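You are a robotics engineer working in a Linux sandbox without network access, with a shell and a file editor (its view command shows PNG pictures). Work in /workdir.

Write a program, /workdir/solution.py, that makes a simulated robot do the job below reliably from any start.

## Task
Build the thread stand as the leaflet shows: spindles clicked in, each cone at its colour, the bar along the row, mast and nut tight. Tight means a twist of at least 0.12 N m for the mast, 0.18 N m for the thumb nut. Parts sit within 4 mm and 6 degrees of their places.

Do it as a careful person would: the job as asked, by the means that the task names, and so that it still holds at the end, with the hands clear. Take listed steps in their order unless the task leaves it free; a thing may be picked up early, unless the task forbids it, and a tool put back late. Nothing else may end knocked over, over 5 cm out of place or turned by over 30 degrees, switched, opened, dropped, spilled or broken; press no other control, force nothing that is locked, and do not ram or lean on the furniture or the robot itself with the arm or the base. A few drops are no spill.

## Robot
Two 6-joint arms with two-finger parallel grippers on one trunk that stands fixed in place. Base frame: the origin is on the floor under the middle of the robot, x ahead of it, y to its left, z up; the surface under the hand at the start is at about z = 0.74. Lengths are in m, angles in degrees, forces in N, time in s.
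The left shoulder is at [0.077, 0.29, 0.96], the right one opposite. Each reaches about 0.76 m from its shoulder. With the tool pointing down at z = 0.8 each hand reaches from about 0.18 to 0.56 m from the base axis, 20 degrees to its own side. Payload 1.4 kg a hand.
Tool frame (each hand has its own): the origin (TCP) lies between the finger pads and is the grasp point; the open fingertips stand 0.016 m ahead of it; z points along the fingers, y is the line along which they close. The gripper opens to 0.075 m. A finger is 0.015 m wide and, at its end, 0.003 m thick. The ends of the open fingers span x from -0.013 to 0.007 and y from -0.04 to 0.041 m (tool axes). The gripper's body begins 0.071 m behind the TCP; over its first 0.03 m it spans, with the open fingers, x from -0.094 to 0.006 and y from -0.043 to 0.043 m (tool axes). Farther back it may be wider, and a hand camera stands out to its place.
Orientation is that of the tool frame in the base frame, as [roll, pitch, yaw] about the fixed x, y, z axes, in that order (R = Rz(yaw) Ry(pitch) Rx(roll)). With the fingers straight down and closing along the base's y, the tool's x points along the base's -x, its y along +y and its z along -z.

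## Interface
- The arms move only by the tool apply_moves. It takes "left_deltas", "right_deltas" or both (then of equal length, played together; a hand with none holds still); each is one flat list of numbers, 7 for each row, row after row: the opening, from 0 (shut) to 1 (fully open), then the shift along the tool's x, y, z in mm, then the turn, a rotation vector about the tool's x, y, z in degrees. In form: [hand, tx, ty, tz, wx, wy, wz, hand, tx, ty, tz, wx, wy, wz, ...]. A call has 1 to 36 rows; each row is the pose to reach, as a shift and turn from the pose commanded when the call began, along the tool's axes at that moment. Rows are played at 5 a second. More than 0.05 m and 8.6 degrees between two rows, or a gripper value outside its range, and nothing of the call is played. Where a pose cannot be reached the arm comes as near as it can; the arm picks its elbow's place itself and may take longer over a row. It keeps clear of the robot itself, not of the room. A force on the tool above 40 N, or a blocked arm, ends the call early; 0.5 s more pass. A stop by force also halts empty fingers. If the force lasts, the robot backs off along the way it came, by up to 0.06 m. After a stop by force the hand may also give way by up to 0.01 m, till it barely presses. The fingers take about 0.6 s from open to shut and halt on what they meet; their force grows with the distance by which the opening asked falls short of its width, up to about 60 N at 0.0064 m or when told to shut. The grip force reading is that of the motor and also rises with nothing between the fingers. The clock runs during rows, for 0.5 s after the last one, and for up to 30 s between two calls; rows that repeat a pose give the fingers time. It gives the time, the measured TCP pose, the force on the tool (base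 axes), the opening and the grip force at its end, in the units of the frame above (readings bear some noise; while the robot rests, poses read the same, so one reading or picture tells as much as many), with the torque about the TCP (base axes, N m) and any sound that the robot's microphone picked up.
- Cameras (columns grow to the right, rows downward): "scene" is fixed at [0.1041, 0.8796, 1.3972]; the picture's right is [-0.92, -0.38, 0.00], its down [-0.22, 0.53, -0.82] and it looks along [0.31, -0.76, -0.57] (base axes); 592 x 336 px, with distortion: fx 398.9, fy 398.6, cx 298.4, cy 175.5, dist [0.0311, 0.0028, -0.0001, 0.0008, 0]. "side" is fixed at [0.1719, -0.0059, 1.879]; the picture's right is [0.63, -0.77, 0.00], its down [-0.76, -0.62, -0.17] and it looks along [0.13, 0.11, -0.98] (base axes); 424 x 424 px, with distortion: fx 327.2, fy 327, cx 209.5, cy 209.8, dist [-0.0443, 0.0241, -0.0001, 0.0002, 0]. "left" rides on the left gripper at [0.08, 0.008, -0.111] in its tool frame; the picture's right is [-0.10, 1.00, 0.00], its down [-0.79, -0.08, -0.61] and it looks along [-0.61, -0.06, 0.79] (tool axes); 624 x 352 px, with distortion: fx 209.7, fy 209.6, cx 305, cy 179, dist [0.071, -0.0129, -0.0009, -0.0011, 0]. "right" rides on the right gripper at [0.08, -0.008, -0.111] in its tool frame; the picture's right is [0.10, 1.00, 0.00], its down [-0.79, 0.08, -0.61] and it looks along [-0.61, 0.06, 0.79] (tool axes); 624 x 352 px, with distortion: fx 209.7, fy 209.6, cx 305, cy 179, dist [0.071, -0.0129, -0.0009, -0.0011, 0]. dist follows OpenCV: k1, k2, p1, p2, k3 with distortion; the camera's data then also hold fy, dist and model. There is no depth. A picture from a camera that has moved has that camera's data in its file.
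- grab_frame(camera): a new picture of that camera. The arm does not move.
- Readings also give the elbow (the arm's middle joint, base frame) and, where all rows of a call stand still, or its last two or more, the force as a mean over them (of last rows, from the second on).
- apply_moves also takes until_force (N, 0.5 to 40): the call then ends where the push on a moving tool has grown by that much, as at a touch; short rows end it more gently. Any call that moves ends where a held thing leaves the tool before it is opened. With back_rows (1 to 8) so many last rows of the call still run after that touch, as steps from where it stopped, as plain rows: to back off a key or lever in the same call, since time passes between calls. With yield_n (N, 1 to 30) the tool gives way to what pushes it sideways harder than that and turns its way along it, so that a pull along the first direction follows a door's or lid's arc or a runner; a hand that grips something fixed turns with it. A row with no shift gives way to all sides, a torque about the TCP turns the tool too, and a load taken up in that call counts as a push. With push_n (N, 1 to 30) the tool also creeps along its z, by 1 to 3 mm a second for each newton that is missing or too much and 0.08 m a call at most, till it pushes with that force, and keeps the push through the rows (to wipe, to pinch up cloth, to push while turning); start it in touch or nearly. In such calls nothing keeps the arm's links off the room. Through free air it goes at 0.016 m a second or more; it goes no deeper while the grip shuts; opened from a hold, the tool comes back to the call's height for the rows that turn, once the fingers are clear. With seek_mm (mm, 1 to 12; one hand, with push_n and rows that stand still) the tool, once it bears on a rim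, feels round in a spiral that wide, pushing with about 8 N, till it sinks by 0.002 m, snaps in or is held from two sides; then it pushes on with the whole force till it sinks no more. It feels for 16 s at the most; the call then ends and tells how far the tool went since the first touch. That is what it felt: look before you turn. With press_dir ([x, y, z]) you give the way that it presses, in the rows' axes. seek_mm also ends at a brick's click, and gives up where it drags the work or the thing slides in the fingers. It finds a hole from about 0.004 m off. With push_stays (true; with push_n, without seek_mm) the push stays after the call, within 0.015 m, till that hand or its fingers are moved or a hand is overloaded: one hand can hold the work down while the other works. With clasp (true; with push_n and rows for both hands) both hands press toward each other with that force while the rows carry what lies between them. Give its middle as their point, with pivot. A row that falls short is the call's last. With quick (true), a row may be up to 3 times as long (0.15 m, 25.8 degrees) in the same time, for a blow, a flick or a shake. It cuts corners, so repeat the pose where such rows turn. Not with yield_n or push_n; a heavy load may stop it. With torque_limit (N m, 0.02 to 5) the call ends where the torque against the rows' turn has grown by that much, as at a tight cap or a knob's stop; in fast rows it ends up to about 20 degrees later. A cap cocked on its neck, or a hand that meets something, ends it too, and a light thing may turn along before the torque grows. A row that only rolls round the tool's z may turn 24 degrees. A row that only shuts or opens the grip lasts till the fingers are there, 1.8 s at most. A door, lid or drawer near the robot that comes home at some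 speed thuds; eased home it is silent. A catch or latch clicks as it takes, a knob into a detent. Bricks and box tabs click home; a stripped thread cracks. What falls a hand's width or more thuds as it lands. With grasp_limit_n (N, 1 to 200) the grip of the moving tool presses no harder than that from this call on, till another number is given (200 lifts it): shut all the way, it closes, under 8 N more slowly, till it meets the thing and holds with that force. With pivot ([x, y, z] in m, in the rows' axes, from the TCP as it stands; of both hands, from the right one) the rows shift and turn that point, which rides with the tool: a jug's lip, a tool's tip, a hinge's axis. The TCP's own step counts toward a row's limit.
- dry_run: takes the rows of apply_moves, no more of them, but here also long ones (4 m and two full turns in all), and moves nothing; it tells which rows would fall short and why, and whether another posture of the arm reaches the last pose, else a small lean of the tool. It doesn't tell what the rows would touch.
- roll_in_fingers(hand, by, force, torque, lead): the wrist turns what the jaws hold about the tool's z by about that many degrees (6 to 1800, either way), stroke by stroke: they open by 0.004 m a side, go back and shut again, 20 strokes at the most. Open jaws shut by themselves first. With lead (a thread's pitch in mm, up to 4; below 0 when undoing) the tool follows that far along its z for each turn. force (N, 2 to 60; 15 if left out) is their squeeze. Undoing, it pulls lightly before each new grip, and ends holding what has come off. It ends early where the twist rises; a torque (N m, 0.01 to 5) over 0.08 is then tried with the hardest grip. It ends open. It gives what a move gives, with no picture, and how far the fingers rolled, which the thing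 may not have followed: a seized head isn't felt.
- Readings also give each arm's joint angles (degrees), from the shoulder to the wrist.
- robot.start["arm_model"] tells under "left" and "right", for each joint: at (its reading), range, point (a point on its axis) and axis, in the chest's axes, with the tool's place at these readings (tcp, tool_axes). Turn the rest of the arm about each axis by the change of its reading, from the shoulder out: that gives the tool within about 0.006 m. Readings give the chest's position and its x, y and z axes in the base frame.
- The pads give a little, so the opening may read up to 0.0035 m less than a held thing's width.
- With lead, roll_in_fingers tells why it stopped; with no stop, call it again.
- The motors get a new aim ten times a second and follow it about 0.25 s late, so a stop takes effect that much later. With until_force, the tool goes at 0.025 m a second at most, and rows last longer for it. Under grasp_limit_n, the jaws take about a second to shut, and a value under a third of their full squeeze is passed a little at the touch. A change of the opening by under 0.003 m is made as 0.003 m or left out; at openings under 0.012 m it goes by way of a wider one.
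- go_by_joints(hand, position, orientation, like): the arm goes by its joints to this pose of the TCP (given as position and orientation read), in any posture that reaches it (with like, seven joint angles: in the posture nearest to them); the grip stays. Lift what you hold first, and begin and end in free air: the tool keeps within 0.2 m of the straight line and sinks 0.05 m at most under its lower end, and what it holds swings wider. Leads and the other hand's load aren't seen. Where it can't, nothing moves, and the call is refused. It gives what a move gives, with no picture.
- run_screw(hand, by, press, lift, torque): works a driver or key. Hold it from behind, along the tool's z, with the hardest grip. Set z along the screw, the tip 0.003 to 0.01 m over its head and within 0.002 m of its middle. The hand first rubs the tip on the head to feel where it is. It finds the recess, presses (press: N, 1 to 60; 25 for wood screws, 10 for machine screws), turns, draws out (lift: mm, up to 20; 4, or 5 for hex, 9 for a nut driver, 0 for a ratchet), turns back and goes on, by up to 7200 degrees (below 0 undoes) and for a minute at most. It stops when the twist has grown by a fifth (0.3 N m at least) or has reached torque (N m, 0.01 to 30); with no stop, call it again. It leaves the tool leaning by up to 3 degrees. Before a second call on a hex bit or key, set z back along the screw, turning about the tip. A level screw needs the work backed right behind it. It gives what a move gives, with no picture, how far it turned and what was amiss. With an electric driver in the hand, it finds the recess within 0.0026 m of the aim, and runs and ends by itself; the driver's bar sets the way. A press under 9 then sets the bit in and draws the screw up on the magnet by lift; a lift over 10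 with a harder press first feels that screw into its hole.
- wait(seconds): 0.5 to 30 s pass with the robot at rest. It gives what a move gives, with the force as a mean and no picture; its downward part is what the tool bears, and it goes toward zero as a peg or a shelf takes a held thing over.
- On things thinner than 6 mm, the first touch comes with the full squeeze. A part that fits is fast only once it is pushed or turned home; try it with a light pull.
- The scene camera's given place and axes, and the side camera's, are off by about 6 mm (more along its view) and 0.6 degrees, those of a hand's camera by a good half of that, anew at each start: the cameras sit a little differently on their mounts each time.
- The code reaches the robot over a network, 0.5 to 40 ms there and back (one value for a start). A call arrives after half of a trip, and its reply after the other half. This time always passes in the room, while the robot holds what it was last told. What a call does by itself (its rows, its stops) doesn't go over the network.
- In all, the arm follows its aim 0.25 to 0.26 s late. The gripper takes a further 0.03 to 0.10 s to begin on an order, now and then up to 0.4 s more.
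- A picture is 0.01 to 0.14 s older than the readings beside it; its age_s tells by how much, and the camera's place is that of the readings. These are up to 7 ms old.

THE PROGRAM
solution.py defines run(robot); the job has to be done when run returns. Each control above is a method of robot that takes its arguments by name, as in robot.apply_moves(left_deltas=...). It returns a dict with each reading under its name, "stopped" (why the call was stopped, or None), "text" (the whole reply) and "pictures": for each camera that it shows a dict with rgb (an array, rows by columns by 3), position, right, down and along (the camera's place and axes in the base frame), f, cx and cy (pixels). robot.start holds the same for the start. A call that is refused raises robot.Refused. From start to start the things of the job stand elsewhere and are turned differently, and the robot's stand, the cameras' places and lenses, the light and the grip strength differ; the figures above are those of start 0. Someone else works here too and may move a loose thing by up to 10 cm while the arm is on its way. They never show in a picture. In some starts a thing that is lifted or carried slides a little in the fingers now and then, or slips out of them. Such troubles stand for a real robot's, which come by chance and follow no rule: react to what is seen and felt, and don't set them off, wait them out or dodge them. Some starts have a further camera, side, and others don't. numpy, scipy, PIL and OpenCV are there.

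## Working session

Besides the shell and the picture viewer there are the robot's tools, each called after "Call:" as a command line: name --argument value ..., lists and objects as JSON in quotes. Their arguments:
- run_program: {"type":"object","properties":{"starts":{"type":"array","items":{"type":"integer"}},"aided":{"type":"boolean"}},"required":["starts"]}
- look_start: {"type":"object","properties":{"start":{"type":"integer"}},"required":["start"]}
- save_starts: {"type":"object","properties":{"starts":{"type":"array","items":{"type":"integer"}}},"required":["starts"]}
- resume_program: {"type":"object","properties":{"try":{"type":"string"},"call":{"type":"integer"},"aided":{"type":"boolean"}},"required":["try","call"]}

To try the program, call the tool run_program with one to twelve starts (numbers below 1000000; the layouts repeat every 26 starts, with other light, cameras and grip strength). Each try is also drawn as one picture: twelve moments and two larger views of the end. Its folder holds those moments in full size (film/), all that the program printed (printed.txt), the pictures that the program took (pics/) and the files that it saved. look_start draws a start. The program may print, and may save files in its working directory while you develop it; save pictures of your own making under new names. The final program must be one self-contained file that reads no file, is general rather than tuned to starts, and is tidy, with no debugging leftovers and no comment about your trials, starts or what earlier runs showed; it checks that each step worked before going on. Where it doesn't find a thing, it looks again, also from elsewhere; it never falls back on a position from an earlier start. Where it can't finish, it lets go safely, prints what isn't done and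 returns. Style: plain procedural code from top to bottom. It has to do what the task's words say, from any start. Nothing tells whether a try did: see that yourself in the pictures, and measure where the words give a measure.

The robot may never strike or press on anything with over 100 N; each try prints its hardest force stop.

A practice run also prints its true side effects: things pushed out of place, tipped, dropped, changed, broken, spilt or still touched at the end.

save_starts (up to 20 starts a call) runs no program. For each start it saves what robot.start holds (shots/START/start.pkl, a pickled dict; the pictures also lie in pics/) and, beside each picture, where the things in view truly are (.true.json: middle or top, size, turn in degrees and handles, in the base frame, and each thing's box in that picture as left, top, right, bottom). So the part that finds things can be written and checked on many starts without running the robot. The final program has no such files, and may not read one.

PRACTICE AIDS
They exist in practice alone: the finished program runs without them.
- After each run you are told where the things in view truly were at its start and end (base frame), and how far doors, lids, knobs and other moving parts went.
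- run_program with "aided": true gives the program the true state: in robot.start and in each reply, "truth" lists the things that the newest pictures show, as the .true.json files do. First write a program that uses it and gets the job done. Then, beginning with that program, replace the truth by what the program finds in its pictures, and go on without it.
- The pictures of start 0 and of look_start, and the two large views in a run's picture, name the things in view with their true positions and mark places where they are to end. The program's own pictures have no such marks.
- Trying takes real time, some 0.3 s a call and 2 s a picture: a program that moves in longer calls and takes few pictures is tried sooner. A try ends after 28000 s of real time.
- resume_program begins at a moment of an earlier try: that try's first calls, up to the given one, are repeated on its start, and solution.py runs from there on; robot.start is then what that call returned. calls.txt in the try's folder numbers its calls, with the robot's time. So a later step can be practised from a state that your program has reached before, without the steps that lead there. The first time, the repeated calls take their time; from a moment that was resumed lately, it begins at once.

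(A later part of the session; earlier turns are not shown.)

Call:
run_program --starts '[116,117,118,119,120,121,122,123,124,125,126,127]'

```text
start 116: the program ran to its end; ended at 2538 s after 1137 calls; force stops 0; side effects: none; picture: runs/054_start116/film.png
truly, at the start (base frame, m): thread stand base middle [0.345, -0.034, 0.755], turned -89.0 degrees; cone dish middle [0.189, -0.278, 0.747], turned -27.0 degrees; cone adapter middle [0.452, 0.155, 0.761], turned -1.0 degrees; yellow thread cone middle [0.426, 0.233, 0.796], turned 171.0 degrees; cone dish middle [0.369, -0.462, 0.747], turned -168.0 degrees; cone adapter middle [0.54, 0.137, 0.761], turned 175.0 degrees; orange thread cone middle [0.244, 0.239, 0.796], turned -178.0 degrees; cone dish middle [0.261, -0.447, 0.747], turned -62.0 degrees; cone adapter middle [0.464, 0.096, 0.761], turned 138.0 degrees; teal thread cone middle [0.478, 0.354, 0.796], turned -56.0 degrees; cone dish middle [0.452, -0.37, 0.747], turned -83.0 degrees; cone adapter middle [0.453, -0.005, 0.761], turned 132.0 degrees; purple thread cone middle [0.333, 0.333, 0.796], turned -137.0 degrees; thread guide bar middle [0.209, -0.021, 0.758], turned -96.0 degrees; spindle middle [0.491, -0.11, 0.799], turned -86.0 degrees; spindle middle [0.494, -0.155, 0.799], turned -86.0 degrees
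truly, at the end (base frame, m): thread stand base middle [0.345, -0.034, 0.755], turned -89.0 degrees; cone dish middle [0.348, 0.022, 0.781], turned 131.0 degrees; cone adapter middle [0.348, 0.023, 0.809], turned 130.0 degrees; yellow thread cone middle [0.346, 0.108, 0.833], turned 138.0 degrees; cone dish middle [0.352, -0.173, 0.781], turned -117.0 degrees; cone adapter middle [0.352, -0.173, 0.809], turned 129.0 degrees; orange thread cone middle [0.347, 0.024, 0.833], turned -163.0 degrees; cone dish middle [0.347, 0.107, 0.781], turned 50.0 degrees; cone adapter middle [0.347, 0.107, 0.809], turned 134.0 degrees; teal thread cone middle [0.351, -0.09, 0.834], turned -126.0 degrees; cone dish middle [0.351, -0.09, 0.781], turned 7.0 degrees; cone adapter middle [0.351, -0.089, 0.809], turned 120.0 degrees; purple thread cone middle [0.351, -0.171, 0.833], turned 128.0 degrees; thread guide bar middle [0.35, -0.034, 0.974], turned -89.0 degrees; spindle middle [0.349, 0.023, 0.806], turned -106.0 degrees; spindle middle [0.352, -0.173, 0.806], turned -129.0 degrees

start 117: the program ran to its end; ended at 2506 s after 1095 calls; force stops 0; side effects: none; picture: runs/054_start117/film.png
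truly, at the start (base frame, m): thread stand base middle [0.411, -0.032, 0.755], turned -92.0 degrees; cone dish middle [0.284, -0.28, 0.747], turned 86.0 degrees; cone adapter middle [0.523, 0.295, 0.761], turned -4.0 degrees; yellow thread cone middle [0.469, 0.204, 0.796], turned 100.0 degrees; cone dish middle [0.381, -0.39, 0.747], turned -171.0 degrees; cone adapter middle [0.601, 0.267, 0.761], turned 58.0 degrees; orange thread cone middle [0.34, 0.229, 0.796], turned 167.0 degrees; cone dish middle [0.289, -0.369, 0.747], turned 84.0 degrees; cone adapter middle [0.237, 0.189, 0.761], turned -99.0 degrees; teal thread cone middle [0.47, 0.4, 0.796], turned -72.0 degrees; cone dish middle [0.622, -0.45, 0.747], turned -17.0 degrees; cone adapter middle [0.603, 0.085, 0.761], turned 154.0 degrees; purple thread cone middle [0.323, 0.335, 0.796], turned -73.0 degrees; thread guide bar middle [0.304, -0.019, 0.758], turned -98.0 degrees; spindle middle [0.552, 0.001, 0.799], turned -75.0 degrees; spindle middle [0.563, -0.042, 0.799], turned -75.0 degrees
truly, at the end (base frame, m): thread stand base middle [0.411, -0.032, 0.755], turned -92.0 degrees; cone dish middle [0.418, 0.024, 0.781], turned 79.0 degrees; yellow thread cone middle [0.421, 0.11, 0.833], turned 75.0 degrees; cone dish middle [0.422, 0.108, 0.781], turned -106.0 degrees; cone adapter middle [0.41, -0.172, 0.809], turned 5.0 degrees; orange thread cone middle [0.418, 0.025, 0.833], turned 153.0 degrees; cone dish middle [0.41, -0.172, 0.781], turned 154.0 degrees; cone adapter middle [0.413, -0.088, 0.809], turned -174.0 degrees; teal thread cone middle [0.413, -0.089, 0.833], turned -46.0 degrees; cone dish middle [0.414, -0.088, 0.781], turned 70.0 degrees; cone adapter middle [0.422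, 0.108, 0.809], turned 144.0 degrees; purple thread cone middle [0.41, -0.171, 0.833], turned 175.0 degrees; thread guide bar middle [0.417, -0.033, 0.974], turned -92.0 degrees; spindle middle [0.419, 0.024, 0.806], turned -111.0 degrees; spindle middle [0.414, -0.088, 0.806], turned -53.0 degrees; mast middle [0.416, -0.032, 0.873], turned -21.0 degrees

start 118: the program ran to its end; ended at 3218 s after 1517 calls; force stops 0; side effects: none; picture: runs/054_start118/film.png
truly, at the start (base frame, m): thread stand base middle [0.453, -0.076, 0.755], turned -95.0 degrees; cone dish middle [0.317, -0.218, 0.747], turned 113.0 degrees; cone adapter middle [0.669, 0.312, 0.761], turned -58.0 degrees; yellow thread cone middle [0.514, 0.221, 0.796], turned -49.0 degrees; cone dish middle [0.286, -0.328, 0.747], turned 81.0 degrees; cone adapter middle [0.599, 0.058, 0.761], turned -174.0 degrees; orange thread cone middle [0.363, 0.216, 0.796], turned -107.0 degrees; cone dish middle [0.36, -0.417, 0.747], turned 87.0 degrees; cone adapter middle [0.567, 0.353, 0.761], turned 68.0 degrees; teal thread cone middle [0.444, 0.363, 0.796], turned 91.0 degrees; cone dish middle [0.464, -0.362, 0.747], turned 85.0 degrees; cone adapter middle [0.609, 0.295, 0.761], turned -167.0 degrees; purple thread cone middle [0.34, 0.376, 0.796], turned 32.0 degrees; thread guide bar middle [0.328, 0.0, 0.758], turned -99.0 degrees; spindle middle [0.629, -0.048, 0.799], turned -105.0 degrees; spindle middle [0.617, -0.091, 0.799], turned -105.0 degrees
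truly, at the end (base frame, m): thread stand base middle [0.451, -0.075, 0.755], turned -95.0 degrees; cone dish middle [0.461, -0.02, 0.781], turned 99.0 degrees; cone adapter middle [0.452, -0.132, 0.809], turned -109.0 degrees; yellow thread cone middle [0.467, 0.063, 0.834], turned -79.0 degrees; cone dish middle [0.445, -0.215, 0.781], turned 163.0 degrees; cone adapter middle [0.445, -0.215, 0.809], turned 166.0 degrees; orange thread cone middle [0.46, -0.019, 0.833], turned -160.0 degrees; cone dish middle [0.468, 0.063, 0.781], turned 154.0 degrees; cone adapter middle [0.461, -0.02, 0.809], turned -39.0 degrees; teal thread cone middle [0.453, -0.133, 0.833], turned 32.0 degrees; cone dish middle [0.452, -0.132, 0.781], turned 158.0 degrees; cone adapter middle [0.468, 0.064, 0.809], turned 164.0 degrees; purple thread cone middle [0.444, -0.215, 0.833], turned -98.0 degrees; thread guide bar middle [0.456, -0.076, 0.974], turned -95.0 degrees; spindle middle [0.461, -0.02, 0.806], turned -124.0 degrees; spindle middle [0.468, 0.064, 0.806], turned -94.0 degrees

start 119: the program ran to its end; ended at 2843 s after 1274 calls; force stops 0; side effects: none; picture: runs/054_start119/film.png
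truly, at the start (base frame, m): thread stand base middle [0.343, 0.098, 0.755], turned -89.0 degrees; cone dish middle [0.483, -0.376, 0.747], turned 5.0 degrees; cone adapter middle [0.354, 0.527, 0.761], turned 157.0 degrees; yellow thread cone middle [0.372, 0.332, 0.796], turned -90.0 degrees; cone dish middle [0.218, -0.311, 0.747], turned 76.0 degrees; cone adapter middle [0.424, 0.469, 0.761], turned 43.0 degrees; orange thread cone middle [0.307, 0.417, 0.796], turned -166.0 degrees; cone dish middle [0.299, -0.185, 0.747], turned -62.0 degrees; cone adapter middle [0.507, 0.245, 0.761], turned 173.0 degrees; teal thread cone middle [0.455, 0.31, 0.796], turned 90.0 degrees; cone dish middle [0.495, -0.234, 0.747], turned -110.0 degrees; cone adapter middle [0.491, 0.183, 0.761], turned -140.0 degrees; purple thread cone middle [0.248, 0.522, 0.796], turned -135.0 degrees; thread guide bar middle [0.208, 0.024, 0.758], turned -86.0 degrees; spindle middle [0.456, 0.113, 0.799], turned -87.0 degrees; spindle middle [0.459, 0.068, 0.799], turned -87.0 degrees
truly, at the end (base frame, m): thread stand base middle [0.343, 0.098, 0.755], turned -89.0 degrees; cone dish middle [0.349, -0.042, 0.781], turned 63.0 degrees; cone adapter middle [0.349, -0.042, 0.809], turned 60.0 degrees; yellow thread cone middle [0.345, 0.239, 0.833], turned -144.0 degrees; cone dish middle [0.349, 0.042, 0.781], turned -11.0 degrees; cone adapter middle [0.347, 0.238, 0.809], turned 32.0 degrees; orange thread cone middle [0.346, 0.155, 0.833], turned 150.0 degrees; cone dish middle [0.348, 0.154, 0.781], turned -59.0 degrees; teal thread cone middle [0.347, 0.042, 0.833], turned 45.0 degrees; cone dish middle [0.347, 0.238, 0.781], turned -53.0 degrees; purple thread cone middle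 [0.349, -0.04, 0.833], turned 122.0 degrees; thread guide bar middle [0.348, 0.097, 0.974], turned -89.0 degrees; spindle middle [0.348, 0.154, 0.806], turned -130.0 degrees; spindle middle [0.347, 0.238, 0.806], turned -40.0 degrees; spindle middle [0.35, -0.042, 0.806], turned -84.0 degrees; spindle middle [0.349, 0.042, 0.806], turned -51.0 degrees

start 120: the program ran to its end; ended at 2380 s after 1026 calls; force stops 0; side effects: none; picture: runs/054_start120/film.png
truly, at the start (base frame, m): thread stand base middle [0.366, 0.024, 0.755], turned -94.0 degrees; cone dish middle [0.231, -0.241, 0.747], turned -123.0 degrees; cone adapter middle [0.476, 0.069, 0.761], turned -27.0 degrees; yellow thread cone middle [0.39, 0.324, 0.796], turned -67.0 degrees; cone dish middle [0.283, -0.471, 0.747], turned 70.0 degrees; cone adapter middle [0.503, 0.213, 0.761], turned 155.0 degrees; orange thread cone middle [0.273, 0.336, 0.796], turned 82.0 degrees; cone dish middle [0.389, -0.458, 0.747], turned -174.0 degrees; cone adapter middle [0.546, 0.021, 0.761], turned -47.0 degrees; teal thread cone middle [0.395, 0.473, 0.796], turned 113.0 degrees; cone dish middle [0.386, -0.221, 0.747], turned 68.0 degrees; cone adapter middle [0.439, -0.311, 0.761], turned -128.0 degrees; purple thread cone middle [0.244, 0.515, 0.796], turned 21.0 degrees; thread guide bar middle [0.248, 0.086, 0.758], turned -91.0 degrees; spindle middle [0.483, -0.055, 0.799], turned -90.0 degrees; spindle middle [0.483, -0.1, 0.799], turned -90.0 degrees
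truly, at the end (base frame, m): thread stand base middle [0.366, 0.024, 0.755], turned -94.0 degrees; cone dish middle [0.376, 0.08, 0.781], turned 18.0 degrees; yellow thread cone middle [0.382, 0.162, 0.834], turned -116.0 degrees; cone dish middle [0.36, -0.116, 0.781], turned 169.0 degrees; cone adapter middle [0.375, 0.08, 0.809], turned 93.0 degrees; orange thread cone middle [0.374, 0.08, 0.833], turned -73.0 degrees; cone dish middle [0.367, -0.033, 0.781], turned -78.0 degrees; teal thread cone middle [0.368, -0.033, 0.834], turned 27.0 degrees; cone dish middle [0.382, 0.163, 0.781], turned 101.0 degrees; cone adapter middle [0.36, -0.116, 0.809], turned -125.0 degrees; purple thread cone middle [0.36, -0.115, 0.833], turned -84.0 degrees; thread guide bar middle [0.371, 0.023, 0.974], turned -94.0 degrees; spindle middle [0.376, 0.079, 0.806], turned -115.0 degrees; spindle middle [0.382, 0.163, 0.806], turned -60.0 degrees; spindle middle [0.361, -0.116, 0.806], turned -119.0 degrees; spindle middle [0.367, -0.032, 0.806], turned -53.0 degrees

start 121: the program ran to its end; ended at 3050 s after 1459 calls; force stops 0; side effects: none; picture: runs/054_start121/film.png
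truly, at the start (base frame, m): thread stand base middle [0.434, 0.022, 0.755], turned -86.0 degrees; cone dish middle [0.315, -0.271, 0.747], turned 116.0 degrees; cone adapter middle [0.603, 0.09, 0.761], turned 36.0 degrees; yellow thread cone middle [0.526, 0.287, 0.796], turned -15.0 degrees; cone dish middle [0.306, -0.436, 0.747], turned -79.0 degrees; cone adapter middle [0.545, 0.183, 0.761], turned 108.0 degrees; orange thread cone middle [0.339, 0.275, 0.796], turned 122.0 degrees; cone dish middle [0.424, -0.284, 0.747], turned 169.0 degrees; cone adapter middle [0.625, 0.272, 0.761], turned -158.0 degrees; teal thread cone middle [0.495, 0.417, 0.796], turned -128.0 degrees; cone dish middle [0.424, -0.431, 0.747], turned -172.0 degrees; cone adapter middle [0.624, 0.009, 0.761], turned -79.0 degrees; purple thread cone middle [0.405, 0.39, 0.796], turned 90.0 degrees; thread guide bar middle [0.318, 0.059, 0.758], turned -100.0 degrees; spindle middle [0.544, -0.111, 0.799], turned -86.0 degrees; spindle middle [0.547, -0.156, 0.799], turned -86.0 degrees
truly, at the end (base frame, m): thread stand base middle [0.434, 0.023, 0.755], turned -86.0 degrees; cone dish middle [0.435, 0.078, 0.781], turned 113.0 degrees; cone adapter middle [0.435, 0.079, 0.809], turned 33.0 degrees; yellow thread cone middle [0.429, 0.164, 0.833], turned -43.0 degrees; cone dish middle [0.448, -0.117, 0.781], turned -12.0 degrees; cone adapter middle [0.448, -0.116, 0.809], turned 101.0 degrees; orange thread cone middle [0.433, 0.079, 0.833], turned 86.0 degrees; cone dish middle [0.43, 0.163, 0.781], turned -144.0 degrees; cone adapter middle [0.429, 0.163, 0.809], turned 157.0 degrees; teal thread cone middle [0.442, -0.031, 0.833], turned -94.0 degrees; cone dish middle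 [0.443, -0.033, 0.781], turned -81.0 degrees; cone adapter middle [0.442, -0.033, 0.809], turned -58.0 degrees; purple thread cone middle [0.446, -0.115, 0.833], turned 19.0 degrees; thread guide bar middle [0.438, 0.022, 0.974], turned -86.0 degrees; spindle middle [0.435, 0.079, 0.806], turned -125.0 degrees; spindle middle [0.448, -0.117, 0.806], turned -77.0 degrees

start 122: the program ran to its end; ended at 3365 s after 1507 calls; force stops 0; side effects: none; picture: runs/054_start122/film.png
truly, at the start (base frame, m): thread stand base middle [0.473, 0.057, 0.755], turned -91.0 degrees; cone dish middle [0.328, -0.22, 0.747], turned 107.0 degrees; cone adapter middle [0.54, 0.427, 0.761], turned 171.0 degrees; yellow thread cone middle [0.432, 0.319, 0.796], turned -14.0 degrees; cone dish middle [0.327, -0.409, 0.747], turned -100.0 degrees; cone adapter middle [0.602, 0.305, 0.761], turned -132.0 degrees; orange thread cone middle [0.335, 0.265, 0.796], turned -28.0 degrees; cone dish middle [0.437, -0.192, 0.747], turned -103.0 degrees; cone adapter middle [0.597, 0.239, 0.761], turned -129.0 degrees; teal thread cone middle [0.408, 0.507, 0.796], turned 54.0 degrees; cone dish middle [0.474, -0.303, 0.747], turned 99.0 degrees; cone adapter middle [0.592, 0.074, 0.761], turned -9.0 degrees; purple thread cone middle [0.344, 0.366, 0.796], turned 98.0 degrees; thread guide bar middle [0.344, 0.038, 0.758], turned -81.0 degrees; spindle middle [0.586, -0.007, 0.799], turned -84.0 degrees; spindle middle [0.591, -0.052, 0.799], turned -84.0 degrees
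truly, at the end (base frame, m): thread stand base middle [0.473, 0.057, 0.755], turned -91.0 degrees; cone dish middle [0.481, 0.197, 0.781], turned 166.0 degrees; cone adapter middle [0.477, 0.001, 0.809], turned 99.0 degrees; yellow thread cone middle [0.481, 0.197, 0.833], turned -61.0 degrees; cone dish middle [0.475, -0.083, 0.781], turned -40.0 degrees; cone adapter middle [0.479, 0.114, 0.809], turned 180.0 degrees; orange thread cone middle [0.479, 0.116, 0.833], turned -46.0 degrees; cone dish middle [0.479, 0.114, 0.781], turned -134.0 degrees; cone adapter middle [0.475, -0.082, 0.809], turned -167.0 degrees; teal thread cone middle [0.475, 0.001, 0.833], turned 56.0 degrees; cone dish middle [0.477, 0.002, 0.781], turned 176.0 degrees; cone adapter middle [0.481, 0.198, 0.809], turned 40.0 degrees; purple thread cone middle [0.474, -0.081, 0.833], turned 1.0 degrees; thread guide bar middle [0.478, 0.057, 0.974], turned -91.0 degrees; spindle middle [0.481, 0.197, 0.806], turned -88.0 degrees; spindle middle [0.479, 0.113, 0.806], turned -154.0 degrees

start 123: the program ran to its end; ended at 2479 s after 1042 calls; force stops 0; side effects: none; picture: runs/054_start123/film.png
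truly, at the start (base frame, m): thread stand base middle [0.325, 0.146, 0.755], turned -90.0 degrees; cone dish middle [0.209, -0.323, 0.747], turned -9.0 degrees; cone adapter middle [0.531, 0.173, 0.761], turned -139.0 degrees; yellow thread cone middle [0.365, 0.396, 0.796], turned -71.0 degrees; cone dish middle [0.359, -0.243, 0.747], turned 96.0 degrees; cone adapter middle [0.487, 0.442, 0.761], turned 127.0 degrees; orange thread cone middle [0.217, 0.468, 0.796], turned 78.0 degrees; cone dish middle [0.512, -0.217, 0.747], turned -102.0 degrees; cone adapter middle [0.478, 0.312, 0.761], turned -145.0 degrees; teal thread cone middle [0.364, 0.548, 0.796], turned -168.0 degrees; cone dish middle [0.434, -0.048, 0.747], turned -99.0 degrees; cone adapter middle [0.468, 0.153, 0.761], turned -8.0 degrees; purple thread cone middle [0.263, 0.587, 0.796], turned 119.0 degrees; thread guide bar middle [0.211, 0.084, 0.758], turned -82.0 degrees; spindle middle [0.531, 0.047, 0.799], turned -93.0 degrees; spindle middle [0.529, 0.002, 0.799], turned -93.0 degrees
truly, at the end (base frame, m): thread stand base middle [0.325, 0.146, 0.755], turned -90.0 degrees; cone dish middle [0.329, 0.005, 0.781], turned -51.0 degrees; cone adapter middle [0.33, 0.202, 0.809], turned 175.0 degrees; yellow thread cone middle [0.329, 0.286, 0.833], turned -132.0 degrees; cone dish middle [0.33, 0.202, 0.781], turned 86.0 degrees; cone adapter middle [0.329, 0.006, 0.809], turned 89.0 degrees; orange thread cone middle [0.329, 0.203, 0.833], turned 80.0 degrees; cone dish middle [0.33, 0.089, 0.781], turned -38.0 degrees; teal thread cone middle [0.328, 0.09, 0.833], turned 103.0 degrees; cone dish middle [0.331, 0.286, 0.781], turned -70.0 degrees; cone adapter middle [0.329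, 0.09, 0.809], turned 0.0 degrees; purple thread cone middle [0.328, 0.007, 0.833], turned 7.0 degrees; thread guide bar middle [0.329, 0.146, 0.974], turned -91.0 degrees; spindle middle [0.33, 0.202, 0.806], turned -135.0 degrees; spindle middle [0.331, 0.286, 0.806], turned -43.0 degrees; spindle middle [0.329, 0.006, 0.806], turned -94.0 degrees

start 124: the program ran to its end; ended at 4082 s after 1873 calls; force stops 0; side effects: none; picture: runs/054_start124/film.png
truly, at the start (base frame, m): thread stand base middle [0.413, 0.074, 0.755], turned -92.0 degrees; cone dish middle [0.345, -0.208, 0.747], turned -15.0 degrees; cone adapter middle [0.478, 0.361, 0.761], turned -12.0 degrees; yellow thread cone middle [0.528, 0.236, 0.796], turned -33.0 degrees; cone dish middle [0.347, -0.359, 0.747], turned -172.0 degrees; cone adapter middle [0.64, 0.315, 0.761], turned -164.0 degrees; orange thread cone middle [0.317, 0.314, 0.796], turned 127.0 degrees; cone dish middle [0.447, -0.254, 0.747], turned 80.0 degrees; cone adapter middle [0.549, 0.35, 0.761], turned 29.0 degrees; teal thread cone middle [0.33, 0.432, 0.796], turned 103.0 degrees; cone dish middle [0.7, -0.258, 0.747], turned 33.0 degrees; cone adapter middle [0.557, 0.114, 0.761], turned 34.0 degrees; purple thread cone middle [0.421, 0.441, 0.796], turned -180.0 degrees; thread guide bar middle [0.269, 0.082, 0.758], turned -78.0 degrees; spindle middle [0.571, 0.012, 0.799], turned -87.0 degrees; spindle middle [0.574, -0.033, 0.799], turned -87.0 degrees
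truly, at the end (base frame, m): thread stand base middle [0.412, 0.073, 0.755], turned -92.0 degrees; cone dish middle [0.419, 0.13, 0.781], turned -30.0 degrees; yellow thread cone middle [0.422, 0.215, 0.833], turned -68.0 degrees; cone dish middle [0.412, -0.067, 0.781], turned -116.0 degrees; cone adapter middle [0.42, 0.13, 0.809], turned 128.0 degrees; orange thread cone middle [0.418, 0.131, 0.833], turned 100.0 degrees; cone dish middle [0.415, 0.018, 0.781], turned 142.0 degrees; cone adapter middle [0.422, 0.213, 0.809], turned 12.0 degrees; teal thread cone middle [0.416, 0.018, 0.833], turned 11.0 degrees; cone dish middle [0.423, 0.214, 0.781], turned 71.0 degrees; cone adapter middle [0.412, -0.066, 0.809], turned -113.0 degrees; purple thread cone middle [0.411, -0.065, 0.833], turned 98.0 degrees; thread guide bar middle [0.418, 0.073, 0.974], turned -92.0 degrees; spindle middle [0.42, 0.129, 0.806], turned -135.0 degrees; spindle middle [0.423, 0.213, 0.806], turned -60.0 degrees; spindle middle [0.412, -0.067, 0.806], turned -109.0 degrees

start 125: the program ran to its end; ended at 2845 s after 1325 calls; force stops 0; side effects: none; picture: runs/054_start125/film.png
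truly, at the start (base frame, m): thread stand base middle [0.401, 0.153, 0.755], turned -96.0 degrees; cone dish middle [0.453, -0.231, 0.747], turned -113.0 degrees; cone adapter middle [0.526, 0.163, 0.761], turned 34.0 degrees; yellow thread cone middle [0.45, 0.411, 0.796], turned -92.0 degrees; cone dish middle [0.252, -0.14, 0.747], turned -110.0 degrees; cone adapter middle [0.566, 0.259, 0.761], turned 0.0 degrees; orange thread cone middle [0.265, 0.342, 0.796], turned -152.0 degrees; cone dish middle [0.385, -0.12, 0.747], turned -49.0 degrees; cone adapter middle [0.602, 0.47, 0.761], turned -71.0 degrees; teal thread cone middle [0.346, 0.553, 0.796], turned -87.0 degrees; cone dish middle [0.683, -0.184, 0.747], turned 150.0 degrees; cone adapter middle [0.551, 0.379, 0.761], turned 173.0 degrees; purple thread cone middle [0.264, 0.454, 0.796], turned 92.0 degrees; thread guide bar middle [0.268, 0.093, 0.758], turned -89.0 degrees; spindle middle [0.547, 0.086, 0.799], turned -87.0 degrees; spindle middle [0.55, 0.041, 0.799], turned -87.0 degrees
truly, at the end (base frame, m): thread stand base middle [0.401, 0.153, 0.755], turned -96.0 degrees; cone dish middle [0.391, 0.013, 0.781], turned -78.0 degrees; cone adapter middle [0.4, 0.097, 0.809], turned -51.0 degrees; yellow thread cone middle [0.419, 0.292, 0.833], turned -150.0 degrees; cone dish middle [0.421, 0.291, 0.781], turned -25.0 degrees; cone adapter middle [0.421, 0.291, 0.809], turned 37.0 degrees; orange thread cone middle [0.411, 0.208, 0.833], turned -147.0 degrees; cone dish middle [0.412, 0.208, 0.781], turned -81.0 degrees; cone adapter middle [0.412, 0.208, 0.809], turned -144.0 degrees; teal thread cone middle [0.399, 0.098, 0.833], turned -179.0 degrees; cone dish middle [0.4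, 0.097, 0.781], turned -151.0 degrees; cone adapter middle [0.391, 0.013, 0.809], turned 112.0 degrees; purple thread cone middle [0.39, 0.015, 0.833], turned -15.0 degrees; thread guide bar middle [0.407, 0.152, 0.974], turned -96.0 degrees; spindle middle [0.412, 0.208, 0.806], turned -127.0 degrees; spindle middle [0.421, 0.291, 0.806], turned -31.0 degrees

start 126: the program ran to its end; ended at 2745 s after 1306 calls; force stops 0; side effects: none; picture: runs/054_start126/film.png
truly, at the start (base frame, m): thread stand base middle [0.426, 0.037, 0.755], turned -90.0 degrees; cone dish middle [0.609, -0.341, 0.747], turned 101.0 degrees; cone adapter middle [0.475, 0.314, 0.761], turned 139.0 degrees; yellow thread cone middle [0.374, 0.287, 0.796], turned -76.0 degrees; cone dish middle [0.386, -0.328, 0.747], turned 94.0 degrees; cone adapter middle [0.613, 0.008, 0.761], turned -49.0 degrees; orange thread cone middle [0.277, 0.297, 0.796], turned 166.0 degrees; cone dish middle [0.362, -0.222, 0.747], turned -71.0 degrees; cone adapter middle [0.629, -0.218, 0.761], turned -142.0 degrees; teal thread cone middle [0.455, 0.429, 0.796], turned -9.0 degrees; cone dish middle [0.299, -0.415, 0.747], turned -177.0 degrees; cone adapter middle [0.577, 0.122, 0.761], turned -47.0 degrees; purple thread cone middle [0.354, 0.497, 0.796], turned -131.0 degrees; thread guide bar middle [0.308, 0.009, 0.758], turned -89.0 degrees; spindle middle [0.537, -0.036, 0.799], turned -91.0 degrees; spindle middle [0.536, -0.081, 0.799], turned -91.0 degrees
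truly, at the end (base frame, m): thread stand base middle [0.426, 0.037, 0.755], turned -90.0 degrees; cone dish middle [0.431, -0.019, 0.781], turned 177.0 degrees; cone adapter middle [0.431, 0.177, 0.809], turned 137.0 degrees; yellow thread cone middle [0.43, 0.178, 0.833], turned -113.0 degrees; cone dish middle [0.431, 0.177, 0.781], turned 148.0 degrees; cone adapter middle [0.431, -0.019, 0.809], turned -32.0 degrees; orange thread cone middle [0.429, 0.094, 0.833], turned 27.0 degrees; cone dish middle [0.431, 0.093, 0.781], turned -86.0 degrees; cone adapter middle [0.43, -0.102, 0.809], turned -119.0 degrees; teal thread cone middle [0.431, -0.019, 0.833], turned -80.0 degrees; cone dish middle [0.43, -0.103, 0.781], turned -100.0 degrees; cone adapter middle [0.431, 0.094, 0.809], turned -73.0 degrees; purple thread cone middle [0.429, -0.102, 0.833], turned 136.0 degrees; thread guide bar middle [0.43, 0.037, 0.974], turned -89.0 degrees; spindle middle [0.431, 0.093, 0.806], turned -118.0 degrees; spindle middle [0.431, -0.103, 0.806], turned -127.0 degrees

start 127: the program ran to its end; ended at 3435 s after 1736 calls; force stops 0; side effects: none; picture: runs/054_start127/film.png
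truly, at the start (base frame, m): thread stand base middle [0.426, 0.07, 0.755], turned -93.0 degrees; cone dish middle [0.313, -0.238, 0.747], turned 70.0 degrees; cone adapter middle [0.442, 0.524, 0.761], turned -147.0 degrees; yellow thread cone middle [0.367, 0.311, 0.796], turned 158.0 degrees; cone dish middle [0.275, -0.376, 0.747], turned 79.0 degrees; cone adapter middle [0.638, 0.316, 0.761], turned 139.0 degrees; orange thread cone middle [0.263, 0.253, 0.796], turned 41.0 degrees; cone dish middle [0.414, -0.164, 0.747], turned -95.0 degrees; cone adapter middle [0.606, 0.219, 0.761], turned 12.0 degrees; teal thread cone middle [0.383, 0.44, 0.796], turned -54.0 degrees; cone dish middle [0.426, -0.298, 0.747], turned -63.0 degrees; cone adapter middle [0.458, 0.322, 0.761], turned 51.0 degrees; purple thread cone middle [0.264, 0.423, 0.796], turned -45.0 degrees; thread guide bar middle [0.29, -0.002, 0.758], turned -106.0 degrees; spindle middle [0.572, 0.038, 0.799], turned -99.0 degrees; spindle middle [0.565, -0.006, 0.799], turned -99.0 degrees
truly, at the end (base frame, m): thread stand base middle [0.425, 0.07, 0.755], turned -93.0 degrees; cone dish middle [0.433, 0.125, 0.781], turned 51.0 degrees; cone adapter middle [0.437, 0.21, 0.809], turned -177.0 degrees; yellow thread cone middle [0.435, 0.211, 0.833], turned 119.0 degrees; cone dish middle [0.423, -0.07, 0.781], turned -179.0 degrees; cone adapter middle [0.433, 0.126, 0.809], turned 32.0 degrees; orange thread cone middle [0.433, 0.127, 0.833], turned 59.0 degrees; cone dish middle [0.437, 0.21, 0.781], turned -35.0 degrees; cone adapter middle [0.424, -0.07, 0.809], turned -16.0 degrees; teal thread cone middle [0.428, 0.014, 0.834], turned -135.0 degrees; cone dish middle [0.428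, 0.014, 0.781], turned 5.0 degrees; cone adapter middle [0.428, 0.014, 0.809], turned 26.0 degrees; purple thread cone middle [0.424, -0.07, 0.833], turned -132.0 degrees; thread guide bar middle [0.431, 0.07, 0.974], turned -94.0 degrees; spindle middle [0.433, 0.126, 0.806], turned -138.0 degrees; spindle middle [0.437, 0.21, 0.806], turned -60.0 degrees
```

```bash
cd /workdir; for s in $(seq 116 127); do echo "== $s"; grep -E "PRINT|PASS" runs/054_start$s/log.txt | cut -c1-170 | tail -14; done
```

```text
== 116
1137 2538.0 PRINT the thread stand is built
== 117
1095 2506.2 PRINT the thread stand is built
== 118
 494 1044.1 PRINT setback: the dish is not where it was
1188 2583.6 PRINT setback: the bar does not go in
1517 3217.6 PRINT the thread stand is built
== 119
 914 2081.7 PRINT setback: stopped in row 9 (right hand): the held thing left the tool; the commanded pose is now the measured one
1095 2415.3 PRINT setback: the nut does not go in
1101 2436.6 PRINT a view is left out: the left arm finds no free way
1274 2842.5 PRINT the thread stand is built
== 120
1026 2379.6 PRINT the thread stand is built
== 121
1394 2895.8 PRINT setback: the nut does not get tight
1459 3050.3 PRINT the thread stand is built
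== 122
 942 2166.2 PRINT setback: the bar cannot be lined up
1117 2434.2 PRINT setback: the bar does not go in
1264 2769.4 PRINT setback: the nut is not where it was
1340 2957.3 PRINT setback: the nut is not where it was
1393 3092.3 PRINT setback: the nut is not where it was
1507 3365.3 PRINT the thread stand is built
== 123
1042 2479.2 PRINT the thread stand is built
== 124
 436  968.1 PRINT setback: the spindle has not taken hold
 468 1021.2 PRINT setback: the spindle has not taken hold
 489 1060.7 PRINT setback: the spindle has not taken hold
 530 1128.5 PRINT setback: the spindle has not taken hold
 576 1225.8 PRINT setback: the spindle has not taken hold
 597 1268.0 PRINT setback: the spindle has not taken hold
 646 1347.5 PRINT setback: the spindle has not taken hold
 699 1426.5 PRINT setback: the spindle has not taken hold
1007 2145.2 PRINT setback: stopped in row 16 (right hand): the held thing left the tool; the commanded pose is now the measured one
1064 2338.5 PRINT setback: the adapter is not where it was
1126 2534.0 PASS adapter cost 5.8 pitch 35 at 22 yaw 90 [ 47.97 -11.79 115.14  -8.31  74.48 -15.92]
1385 3104.5 PRINT setback: the cone is not in the fingers
1513 3368.8 PRINT setback: the bar cannot be lined up
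1873 4081.9 PRINT the thread stand is built
== 125
 262  466.2 PRINT setback: the mast cannot be lined up
1045 2226.4 PRINT setback: stopped in row 7 (right hand): the held thing left the tool; the commanded pose is now the measured one
1325 2845.5 PRINT the thread stand is built
== 126
1306 2745.4 PRINT the thread stand is built
== 127
 315  547.7 PRINT setback: the mast does not go in
1193 2391.5 PRINT setback: the cone is not where it was
1478 2867.2 PRINT setback: the bar does not go in
1736 3434.6 PRINT the thread stand is built
```

```bash
cd /workdir; wc -l src/*.py; cat src/a_head.py src/b_kin.py src/c_motion.py
```

```text
    32 src/a_head.py
   142 src/b_kin.py
   138 src/c_motion.py
   300 src/d_room.py
   266 src/e_sight.py
   290 src/f_find.py
   299 src/g_survey.py
   359 src/h_plan.py
   629 src/i_steps.py
   141 src/j_run.py
    55 src/x_dev.py
  2651 total
"""Builds the thread stand: mast, spindles, dishes, adapters, cones, guide bar and thumb nut.

The hand cameras survey the table and calibrate both arms on the base plate. Each part is then
found by its outline, gripped, measured in the fingers, steered to its seat by sight and checked.
Lengths are in m and angles in rad, except in the tables of shapes, which are in mm.
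"""
from functools import lru_cache, reduce
from types import SimpleNamespace

import cv2
import numpy as np
from scipy.ndimage import gaussian_filter, map_coordinates
from scipy.optimize import linear_sum_assignment
from scipy.sparse.csgraph import dijkstra
from scipy.spatial import ConvexHull, cKDTree
from scipy.spatial.transform import Rotation

MM = 0.001
DEG = np.pi / 180
TABLE = 0.74
WIDEST = 0.075
UP = np.array([0.0, 0.0, 1.0])

world = SimpleNamespace()


class Setback(Exception):
    """A step did not go as planned, and things may not be where they were."""


class Miss(Setback):
    """A part did not go onto its seat; it is still in the fingers."""


# ---------------------------------------------------------------- kinematics

JOINTS = [0, 1, 3, 4, 5, 6]
FLEX = np.array([0, 0.11, 0.11, 0.55, 0.8, 0]) * DEG
LINK_MASS = [1.2, 1.0, 0.4, 0.4, 0.7]


def unit(v):
    return v / (np.linalg.norm(v, axis=-1, keepdims=True) + 1e-12)


def apply(R, v):
    return np.einsum('...ij,...j->...i', R, v)


def above(rises):
    return np.multiply.outer(rises, UP)


def turn(vector):
    return Rotation.from_rotvec(vector).as_matrix()


def turn_between(R, target):
    return Rotation.from_matrix(target @ np.swapaxes(R, -1, -2)).as_rotvec()


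def facing(yaw, pitch):
    """Tool axes with the jaws level, heading along yaw, the fingers raised from straight down by pitch."""
    yaw, pitch = np.broadcast_arrays(yaw, pitch)
    cy, sy, cp, sp = np.cos(yaw), np.sin(yaw), np.cos(pitch), np.sin(pitch)
    return np.stack([np.stack([-cy * cp, -sy * cp, -sp], -1), np.stack([-sy, cy, 0 * cy], -1),
                     np.stack([cy * sp, sy * sp, -cp], -1)], -1)


def chain(arm, q):
    """Tool place and axes, and each joint's axis and point, for one or many sets of joint angles."""
    q = np.asarray(q)
    R = np.broadcast_to(np.eye(3), q.shape[:-1] + (3, 3))
    t = np.zeros(q.shape[:-1] + (3,))
    sine, versine = np.sin(q - arm.at)[..., None, None], 1 - np.cos(q - arm.at)[..., None, None]
    axes, points = [], []
    for j in range(6):
        axes.append(R @ arm.axis[j])
        points.append(R @ arm.point[j] + t)
        R = R @ (np.eye(3) + sine[..., j, :, :] * arm.skew[j] + versine[..., j, :, :] * arm.skew2[j])
        t = points[j] - R @ arm.point[j]
    return R @ arm.tcp + t, R @ arm.tool, np.stack(axes, -2), np.stack(points, -2)


def jacobian(place, axes, points):
    return np.swapaxes(np.concatenate([np.cross(axes, place[..., None, :] - points), axes], -1), -1, -2)


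def sag(arm, q):
    """How far the joints bend beyond their readings under the arm's own weight."""
    p, R, axes, points = chain(arm, q)
    middles = [(points[..., 1, :] + points[..., 2, :]) / 2, (points[..., 2, :] + points[..., 3, :]) / 2,
               points[..., 4, :], points[..., 5, :], p + R @ [-0.04, 0, -0.1]]
    torque = np.zeros(np.shape(q))
    for k, (middle, mass) in enumerate(zip(middles, LINK_MASS)):
        lever = np.cross(middle[..., None, :] - points, -9.81 * mass * UP)
        torque[..., :k + 2] += (axes * lever).sum(-1)[..., :k + 2]
    return FLEX * torque


def tool_pose(arm, q=None):
    """Where the tool truly is at these joint readings, by the calibrated model."""
    q = arm.q if q is None else q
    p, R, _, _ = chain(arm, q + arm.zero + sag(arm, q))
    return p + arm.shift, R


def solve(arm, place, R, seed=None):
    """Joint readings that truly put the tool at one or many poses, and which of them are within reach."""
    shape = np.broadcast_shapes(np.shape(place)[:-1], np.shape(R)[:-2])
    place = np.broadcast_to(place - arm.shift, shape + (3,)).reshape(-1, 3)
    R = np.broadcast_to(R, shape + (3, 3)).reshape(-1, 3, 3)
    if seed is None:
        wrist = place - 0.15 * R[:, :, 2] - arm.point[0]
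        seed = np.tile(np.array([0, 30, 85, 45, 90, 0]) * DEG, (len(place), 1))
        seed[:, 0] = np.arctan2(wrist[:, 1], wrist[:, 0]) * np.sign(arm.axis[0, 2])
    else:
        seed = np.broadcast_to(seed + arm.zero, shape + (6,)).reshape(-1, 6)
    q = seed.copy()
    weight = np.array([1, 1, 1, 0.2, 0.2, 0.2])
    miss = np.ones(len(q))
    busy = np.arange(len(q))
    for _ in range(22):
        p, axes_now, axes, points = chain(arm, q[busy])
        error = np.concatenate([place[busy] - p, turn_between(axes_now, R[busy])], -1) * weight
        miss[busy] = np.linalg.norm(error, axis=1)
        going = miss[busy] > 2e-5
        if not going.any():
            break
        J = (jacobian(p, axes, points) * weight[:, None])[going]
        Jt = np.swapaxes(J, 1, 2)
        step = np.linalg.solve(Jt @ J + 5e-5 * np.eye(6), Jt @ error[going][..., None])[..., 0]
        busy = busy[going]
        q[busy] += step * np.minimum(1, 0.5 / np.abs(step).max(1, keepdims=True))
        q[busy] = np.clip(q[busy], arm.low - 0.1, arm.high + 0.1)
    q = q - arm.zero
    q = q - sag(arm, q - sag(arm, q))
    ok = (miss < 2e-4) & (q > arm.low).all(1) & (q < arm.high).all(1)
    return q.reshape(shape + (6,)), ok.reshape(shape)


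def make_arm(name):
    start = world.robot.start
    model = start['arm_model'][name]
    chest = np.array(start['chest position'])
    axis = unit(np.array(model['axis'], float)[JOINTS])
    skew = np.array([np.cross(np.eye(3), a) for a in axis])
    limits = np.array(model['range'])[JOINTS] * DEG
    left, _, right = np.linalg.svd(np.array(model['tool_axes']).T)
    arm = SimpleNamespace(
        name=name, at=np.array(model['at'])[JOINTS] * DEG, axis=axis, skew=skew, skew2=skew @ skew,
        point=np.array(model['point'])[JOINTS] + chest, tcp=np.array(model['tcp']) + chest, tool=left @ right,
        low=limits[:, 0] + 5 * DEG, high=limits[:, 1] - 5 * DEG, zero=np.zeros(6), shift=np.zeros(3),
        lag=np.zeros((2, 6)), knack=np.zeros((2, 6)), opening=WIDEST, due=0.0, load=None, stance=None)
    arm.high[2] = min(arm.high[2], 170 * DEG)
    take_readings(arm, start)
    arm.aim = arm.q.copy()
    return arm


def take_readings(arm, reply):
    """Keeps the arm's readings; the joint angles are sharpened with the finer reading of the pose."""
    read = np.array(reply[arm.name + '_joint angles'])[JOINTS] * DEG
    R_read = Rotation.from_euler('xyz', reply[arm.name + '_orientation'], degrees=True).as_matrix()
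    p, R, axes, points = chain(arm, read)
    J = jacobian(p, axes, points)
    weight = np.array([10, 10, 10, 1, 1, 1.0])
    error = np.r_[reply[arm.name + '_position'] - p, turn_between(R, R_read)]
    arm.q = read + np.linalg.lstsq(np.vstack([J * weight[:, None], np.eye(6)]),
                                   np.r_[error * weight, np.zeros(6)], rcond=None)[0]
    arm.wrench = np.r_[reply[arm.name + '_wrist_force'], reply[arm.name + '_moment']]
    arm.width = reply[arm.name + '_width']
    if arm.stance is None or np.abs(arm.q - arm.stance.q).max() > 0.03 * DEG or arm.width != arm.stance.width:
        arm.stance = SimpleNamespace(arm=arm, q=arm.q, width=arm.width, play=np.zeros(6))


# ---------------------------------------------------------------- motion

FRICTION = np.array([0.55, 0.45, 1.12, 1.45, 1.05, 0.95]) * DEG
FRICTION_PER_SAG = np.array([0, 1.23, 0, 0, 0, 0])
BIAS = np.array([0, -0.2, -0.17, 0, 0, 0]) * DEG
STIFFNESS = np.array([80, 80, 80, 18, 18, 18.0])


def note(reply):
    for arm in world.arms:
        take_readings(arm, reply)
    world.heard += [sound for sound in ('snap', 'click') if sound in reply['text'].partition('heard')[2]]
    world.clock = reply['clock']  # DEV
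    dev_reply(reply)  # DEV


def resync(arm):
    """Makes the commanded pose the measured one."""
    p, R, _, _ = chain(arm, arm.q)
    aim = arm.q.copy()
    try:
        note(world.robot.go_by_joints(
            hand=arm.name, position=p.tolist(), like=np.insert(aim / DEG, 2, 0).tolist(),
            orientation=Rotation.from_matrix(R).as_euler('xyz', degrees=True).tolist()))
        arm.aim = aim
    except world.robot.Refused as refusal:
        print(f'the {arm.name} arm keeps its aim: {refusal}')


def play(arm, commands, **limits):
    """Sends joint commands as rows of tool moves, with the fingers at arm.opening."""
    commands = np.vstack([arm.aim, commands])
    p, R, _, _ = chain(arm, commands)
    counts = np.maximum(np.linalg.norm(np.diff(p, axis=0), axis=1) / 0.046,
                        np.linalg.norm(turn_between(R[:-1], R[1:]), axis=1) / (8.2 * DEG)).astype(int) + 1
    commands = np.vstack([np.linspace(a, b, n + 1)[1:] for a, b, n in zip(commands, commands[1:], counts)])
    for part in np.array_split(commands, (len(commands) + 35) // 36):
        p0, R0, _, _ = chain(arm, arm.aim)
        p, R, _, _ = chain(arm, part)
        rows = np.c_[np.full(len(part), np.clip(arm.opening / WIDEST, 0, 1)), (p - p0) @ R0 / MM,
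                     Rotation.from_matrix(R0.T @ R).as_rotvec(degrees=True)]
        reply = world.robot.apply_moves(**{arm.name + '_deltas': rows.ravel().tolist()}, **limits)
        note(reply)
        arm.aim = part[-1]
        if reply['stopped'] or 'out of reach' in reply['text']:
            arm.aim = arm.q.copy() if reply['stopped'] else arm.aim
            resync(arm)
            raise Setback(reply['stopped'] or f'the {arm.name} arm fell short')


def leads(arm, q):
    """How far the command has to be from each joint to move it down, and to move it up."""
    friction = FRICTION + FRICTION_PER_SAG * np.abs(sag(arm, q))
    return BIAS - friction + arm.lag[0], BIAS + friction + arm.lag[1]


def at_ease(arm, q):
    """The command under which the arm rests at q without pressing on anything."""
    return q + np.mean(leads(arm, q), axis=0)


def yield_under(arm, q, force):
    """How far the joints' springs have to be wound for the tool to exert this force."""
    p, _, axes, points = chain(arm, q)
    return force @ jacobian(p, axes, points)[..., :3, :] / STIFFNESS


def glide(arm, path, force=np.zeros(3), free=True, hold=2):
    """Follows a joint path with the command leading by each joint's friction, which free moves keep learning."""
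    path = np.atleast_2d(path)
    steps = np.diff(np.vstack([arm.q, path]), axis=0)
    moving = np.abs(steps).sum(0) > 0.05 * DEG
    down, up = leads(arm, path)
    wound = yield_under(arm, path, force)
    commands = path + wound + np.where(moving, np.where(steps > 0, up, down), (down + up) / 2)
    play(arm, [commands[0] - steps[0], *commands] + [commands[-1]] * hold + [at_ease(arm, path[-1]) + wound[-1]])
    if free:
        joints = np.flatnonzero(moving)
        arm.lag[(steps[-1, joints] > 0).astype(int), joints] += 0.3 * (path[-1] - arm.q)[joints]
        arm.lag = np.clip(arm.lag, -0.8 * DEG, 0.8 * DEG)


def follow(arm, place, R, **how):
    """Takes the tool through a row of nearby poses."""
    path, ok = solve(arm, place, R, arm.q)
    if not ok.all():
        raise Setback(f'the way is beyond the reach of the {arm.name} arm')
    glide(arm, path, **how)


def slide(arm, place, R, step=6 * MM, **how):
    """Moves the tool along a straight line."""
    p0, R0 = tool_pose(arm)
    swing = turn_between(R0, R)
    count = int(max(np.linalg.norm(place - p0), 0.1 * np.linalg.norm(swing)) / step) + 1
    share = np.linspace(0, 1, count + 1)[1:, None]
    follow(arm, p0 + (place - p0) * share, turn(swing * share) @ R0, **how)


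def settle_at(arm, place, R, tolerance=1.2 * MM, step=6 * MM):
    """Slides to a pose in free air, and again while the readings are off."""
    for _ in range(4):
        slide(arm, place, R, step)
        if np.linalg.norm(tool_pose(arm)[0] - place) < tolerance:
            break


def nudge(arm, change):
    """Moves single joints by a little while friction holds the others, and learns how much lead that takes."""
    goal, sense = arm.q + change, np.sign(change)
    ways = (change > 0).astype(int), np.arange(6)
    down, up = leads(arm, arm.q)
    resting = at_ease(arm, goal)
    play(arm, [resting + sense * ((up - down) / 2 + arm.knack[ways])] * 4 + [resting])
    short = sense * (goal - arm.q)
    stuck = short > 0.7 * np.abs(change)
    arm.knack[ways] += np.clip(0.4 * short, np.where(stuck, 0.07, -0.15) * DEG, 0.15 * DEG)
    arm.knack = np.clip(arm.knack, -0.8 * DEG, 0.8 * DEG)


def set_fingers(arm, opening, force=200):
    arm.opening = opening
    play(arm, [at_ease(arm, arm.q)] * (4 if force == 200 else 8), grasp_limit_n=force)


def move_through(arm, postures):
    """Goes from posture to posture, easing in and out of each."""
    path = []
    for a, b in zip([arm.q] + postures, postures):
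        p, R, _, _ = chain(arm, np.linspace(a, b, 9))
        count = int(max(np.linalg.norm(np.diff(p, axis=0), axis=1).sum() / 0.028,
                        np.linalg.norm(turn_between(R[:-1], R[1:]), axis=1).sum() / (5 * DEG),
                        np.abs(b - a).max() / (5 * DEG))) + 2
        share = np.linspace(0, 1, count + 1)[1:, None]
        path.append(a + (b - a) * (share - 0.08 * np.sin(2 * np.pi * share)))
    glide(arm, np.vstack(path))
```

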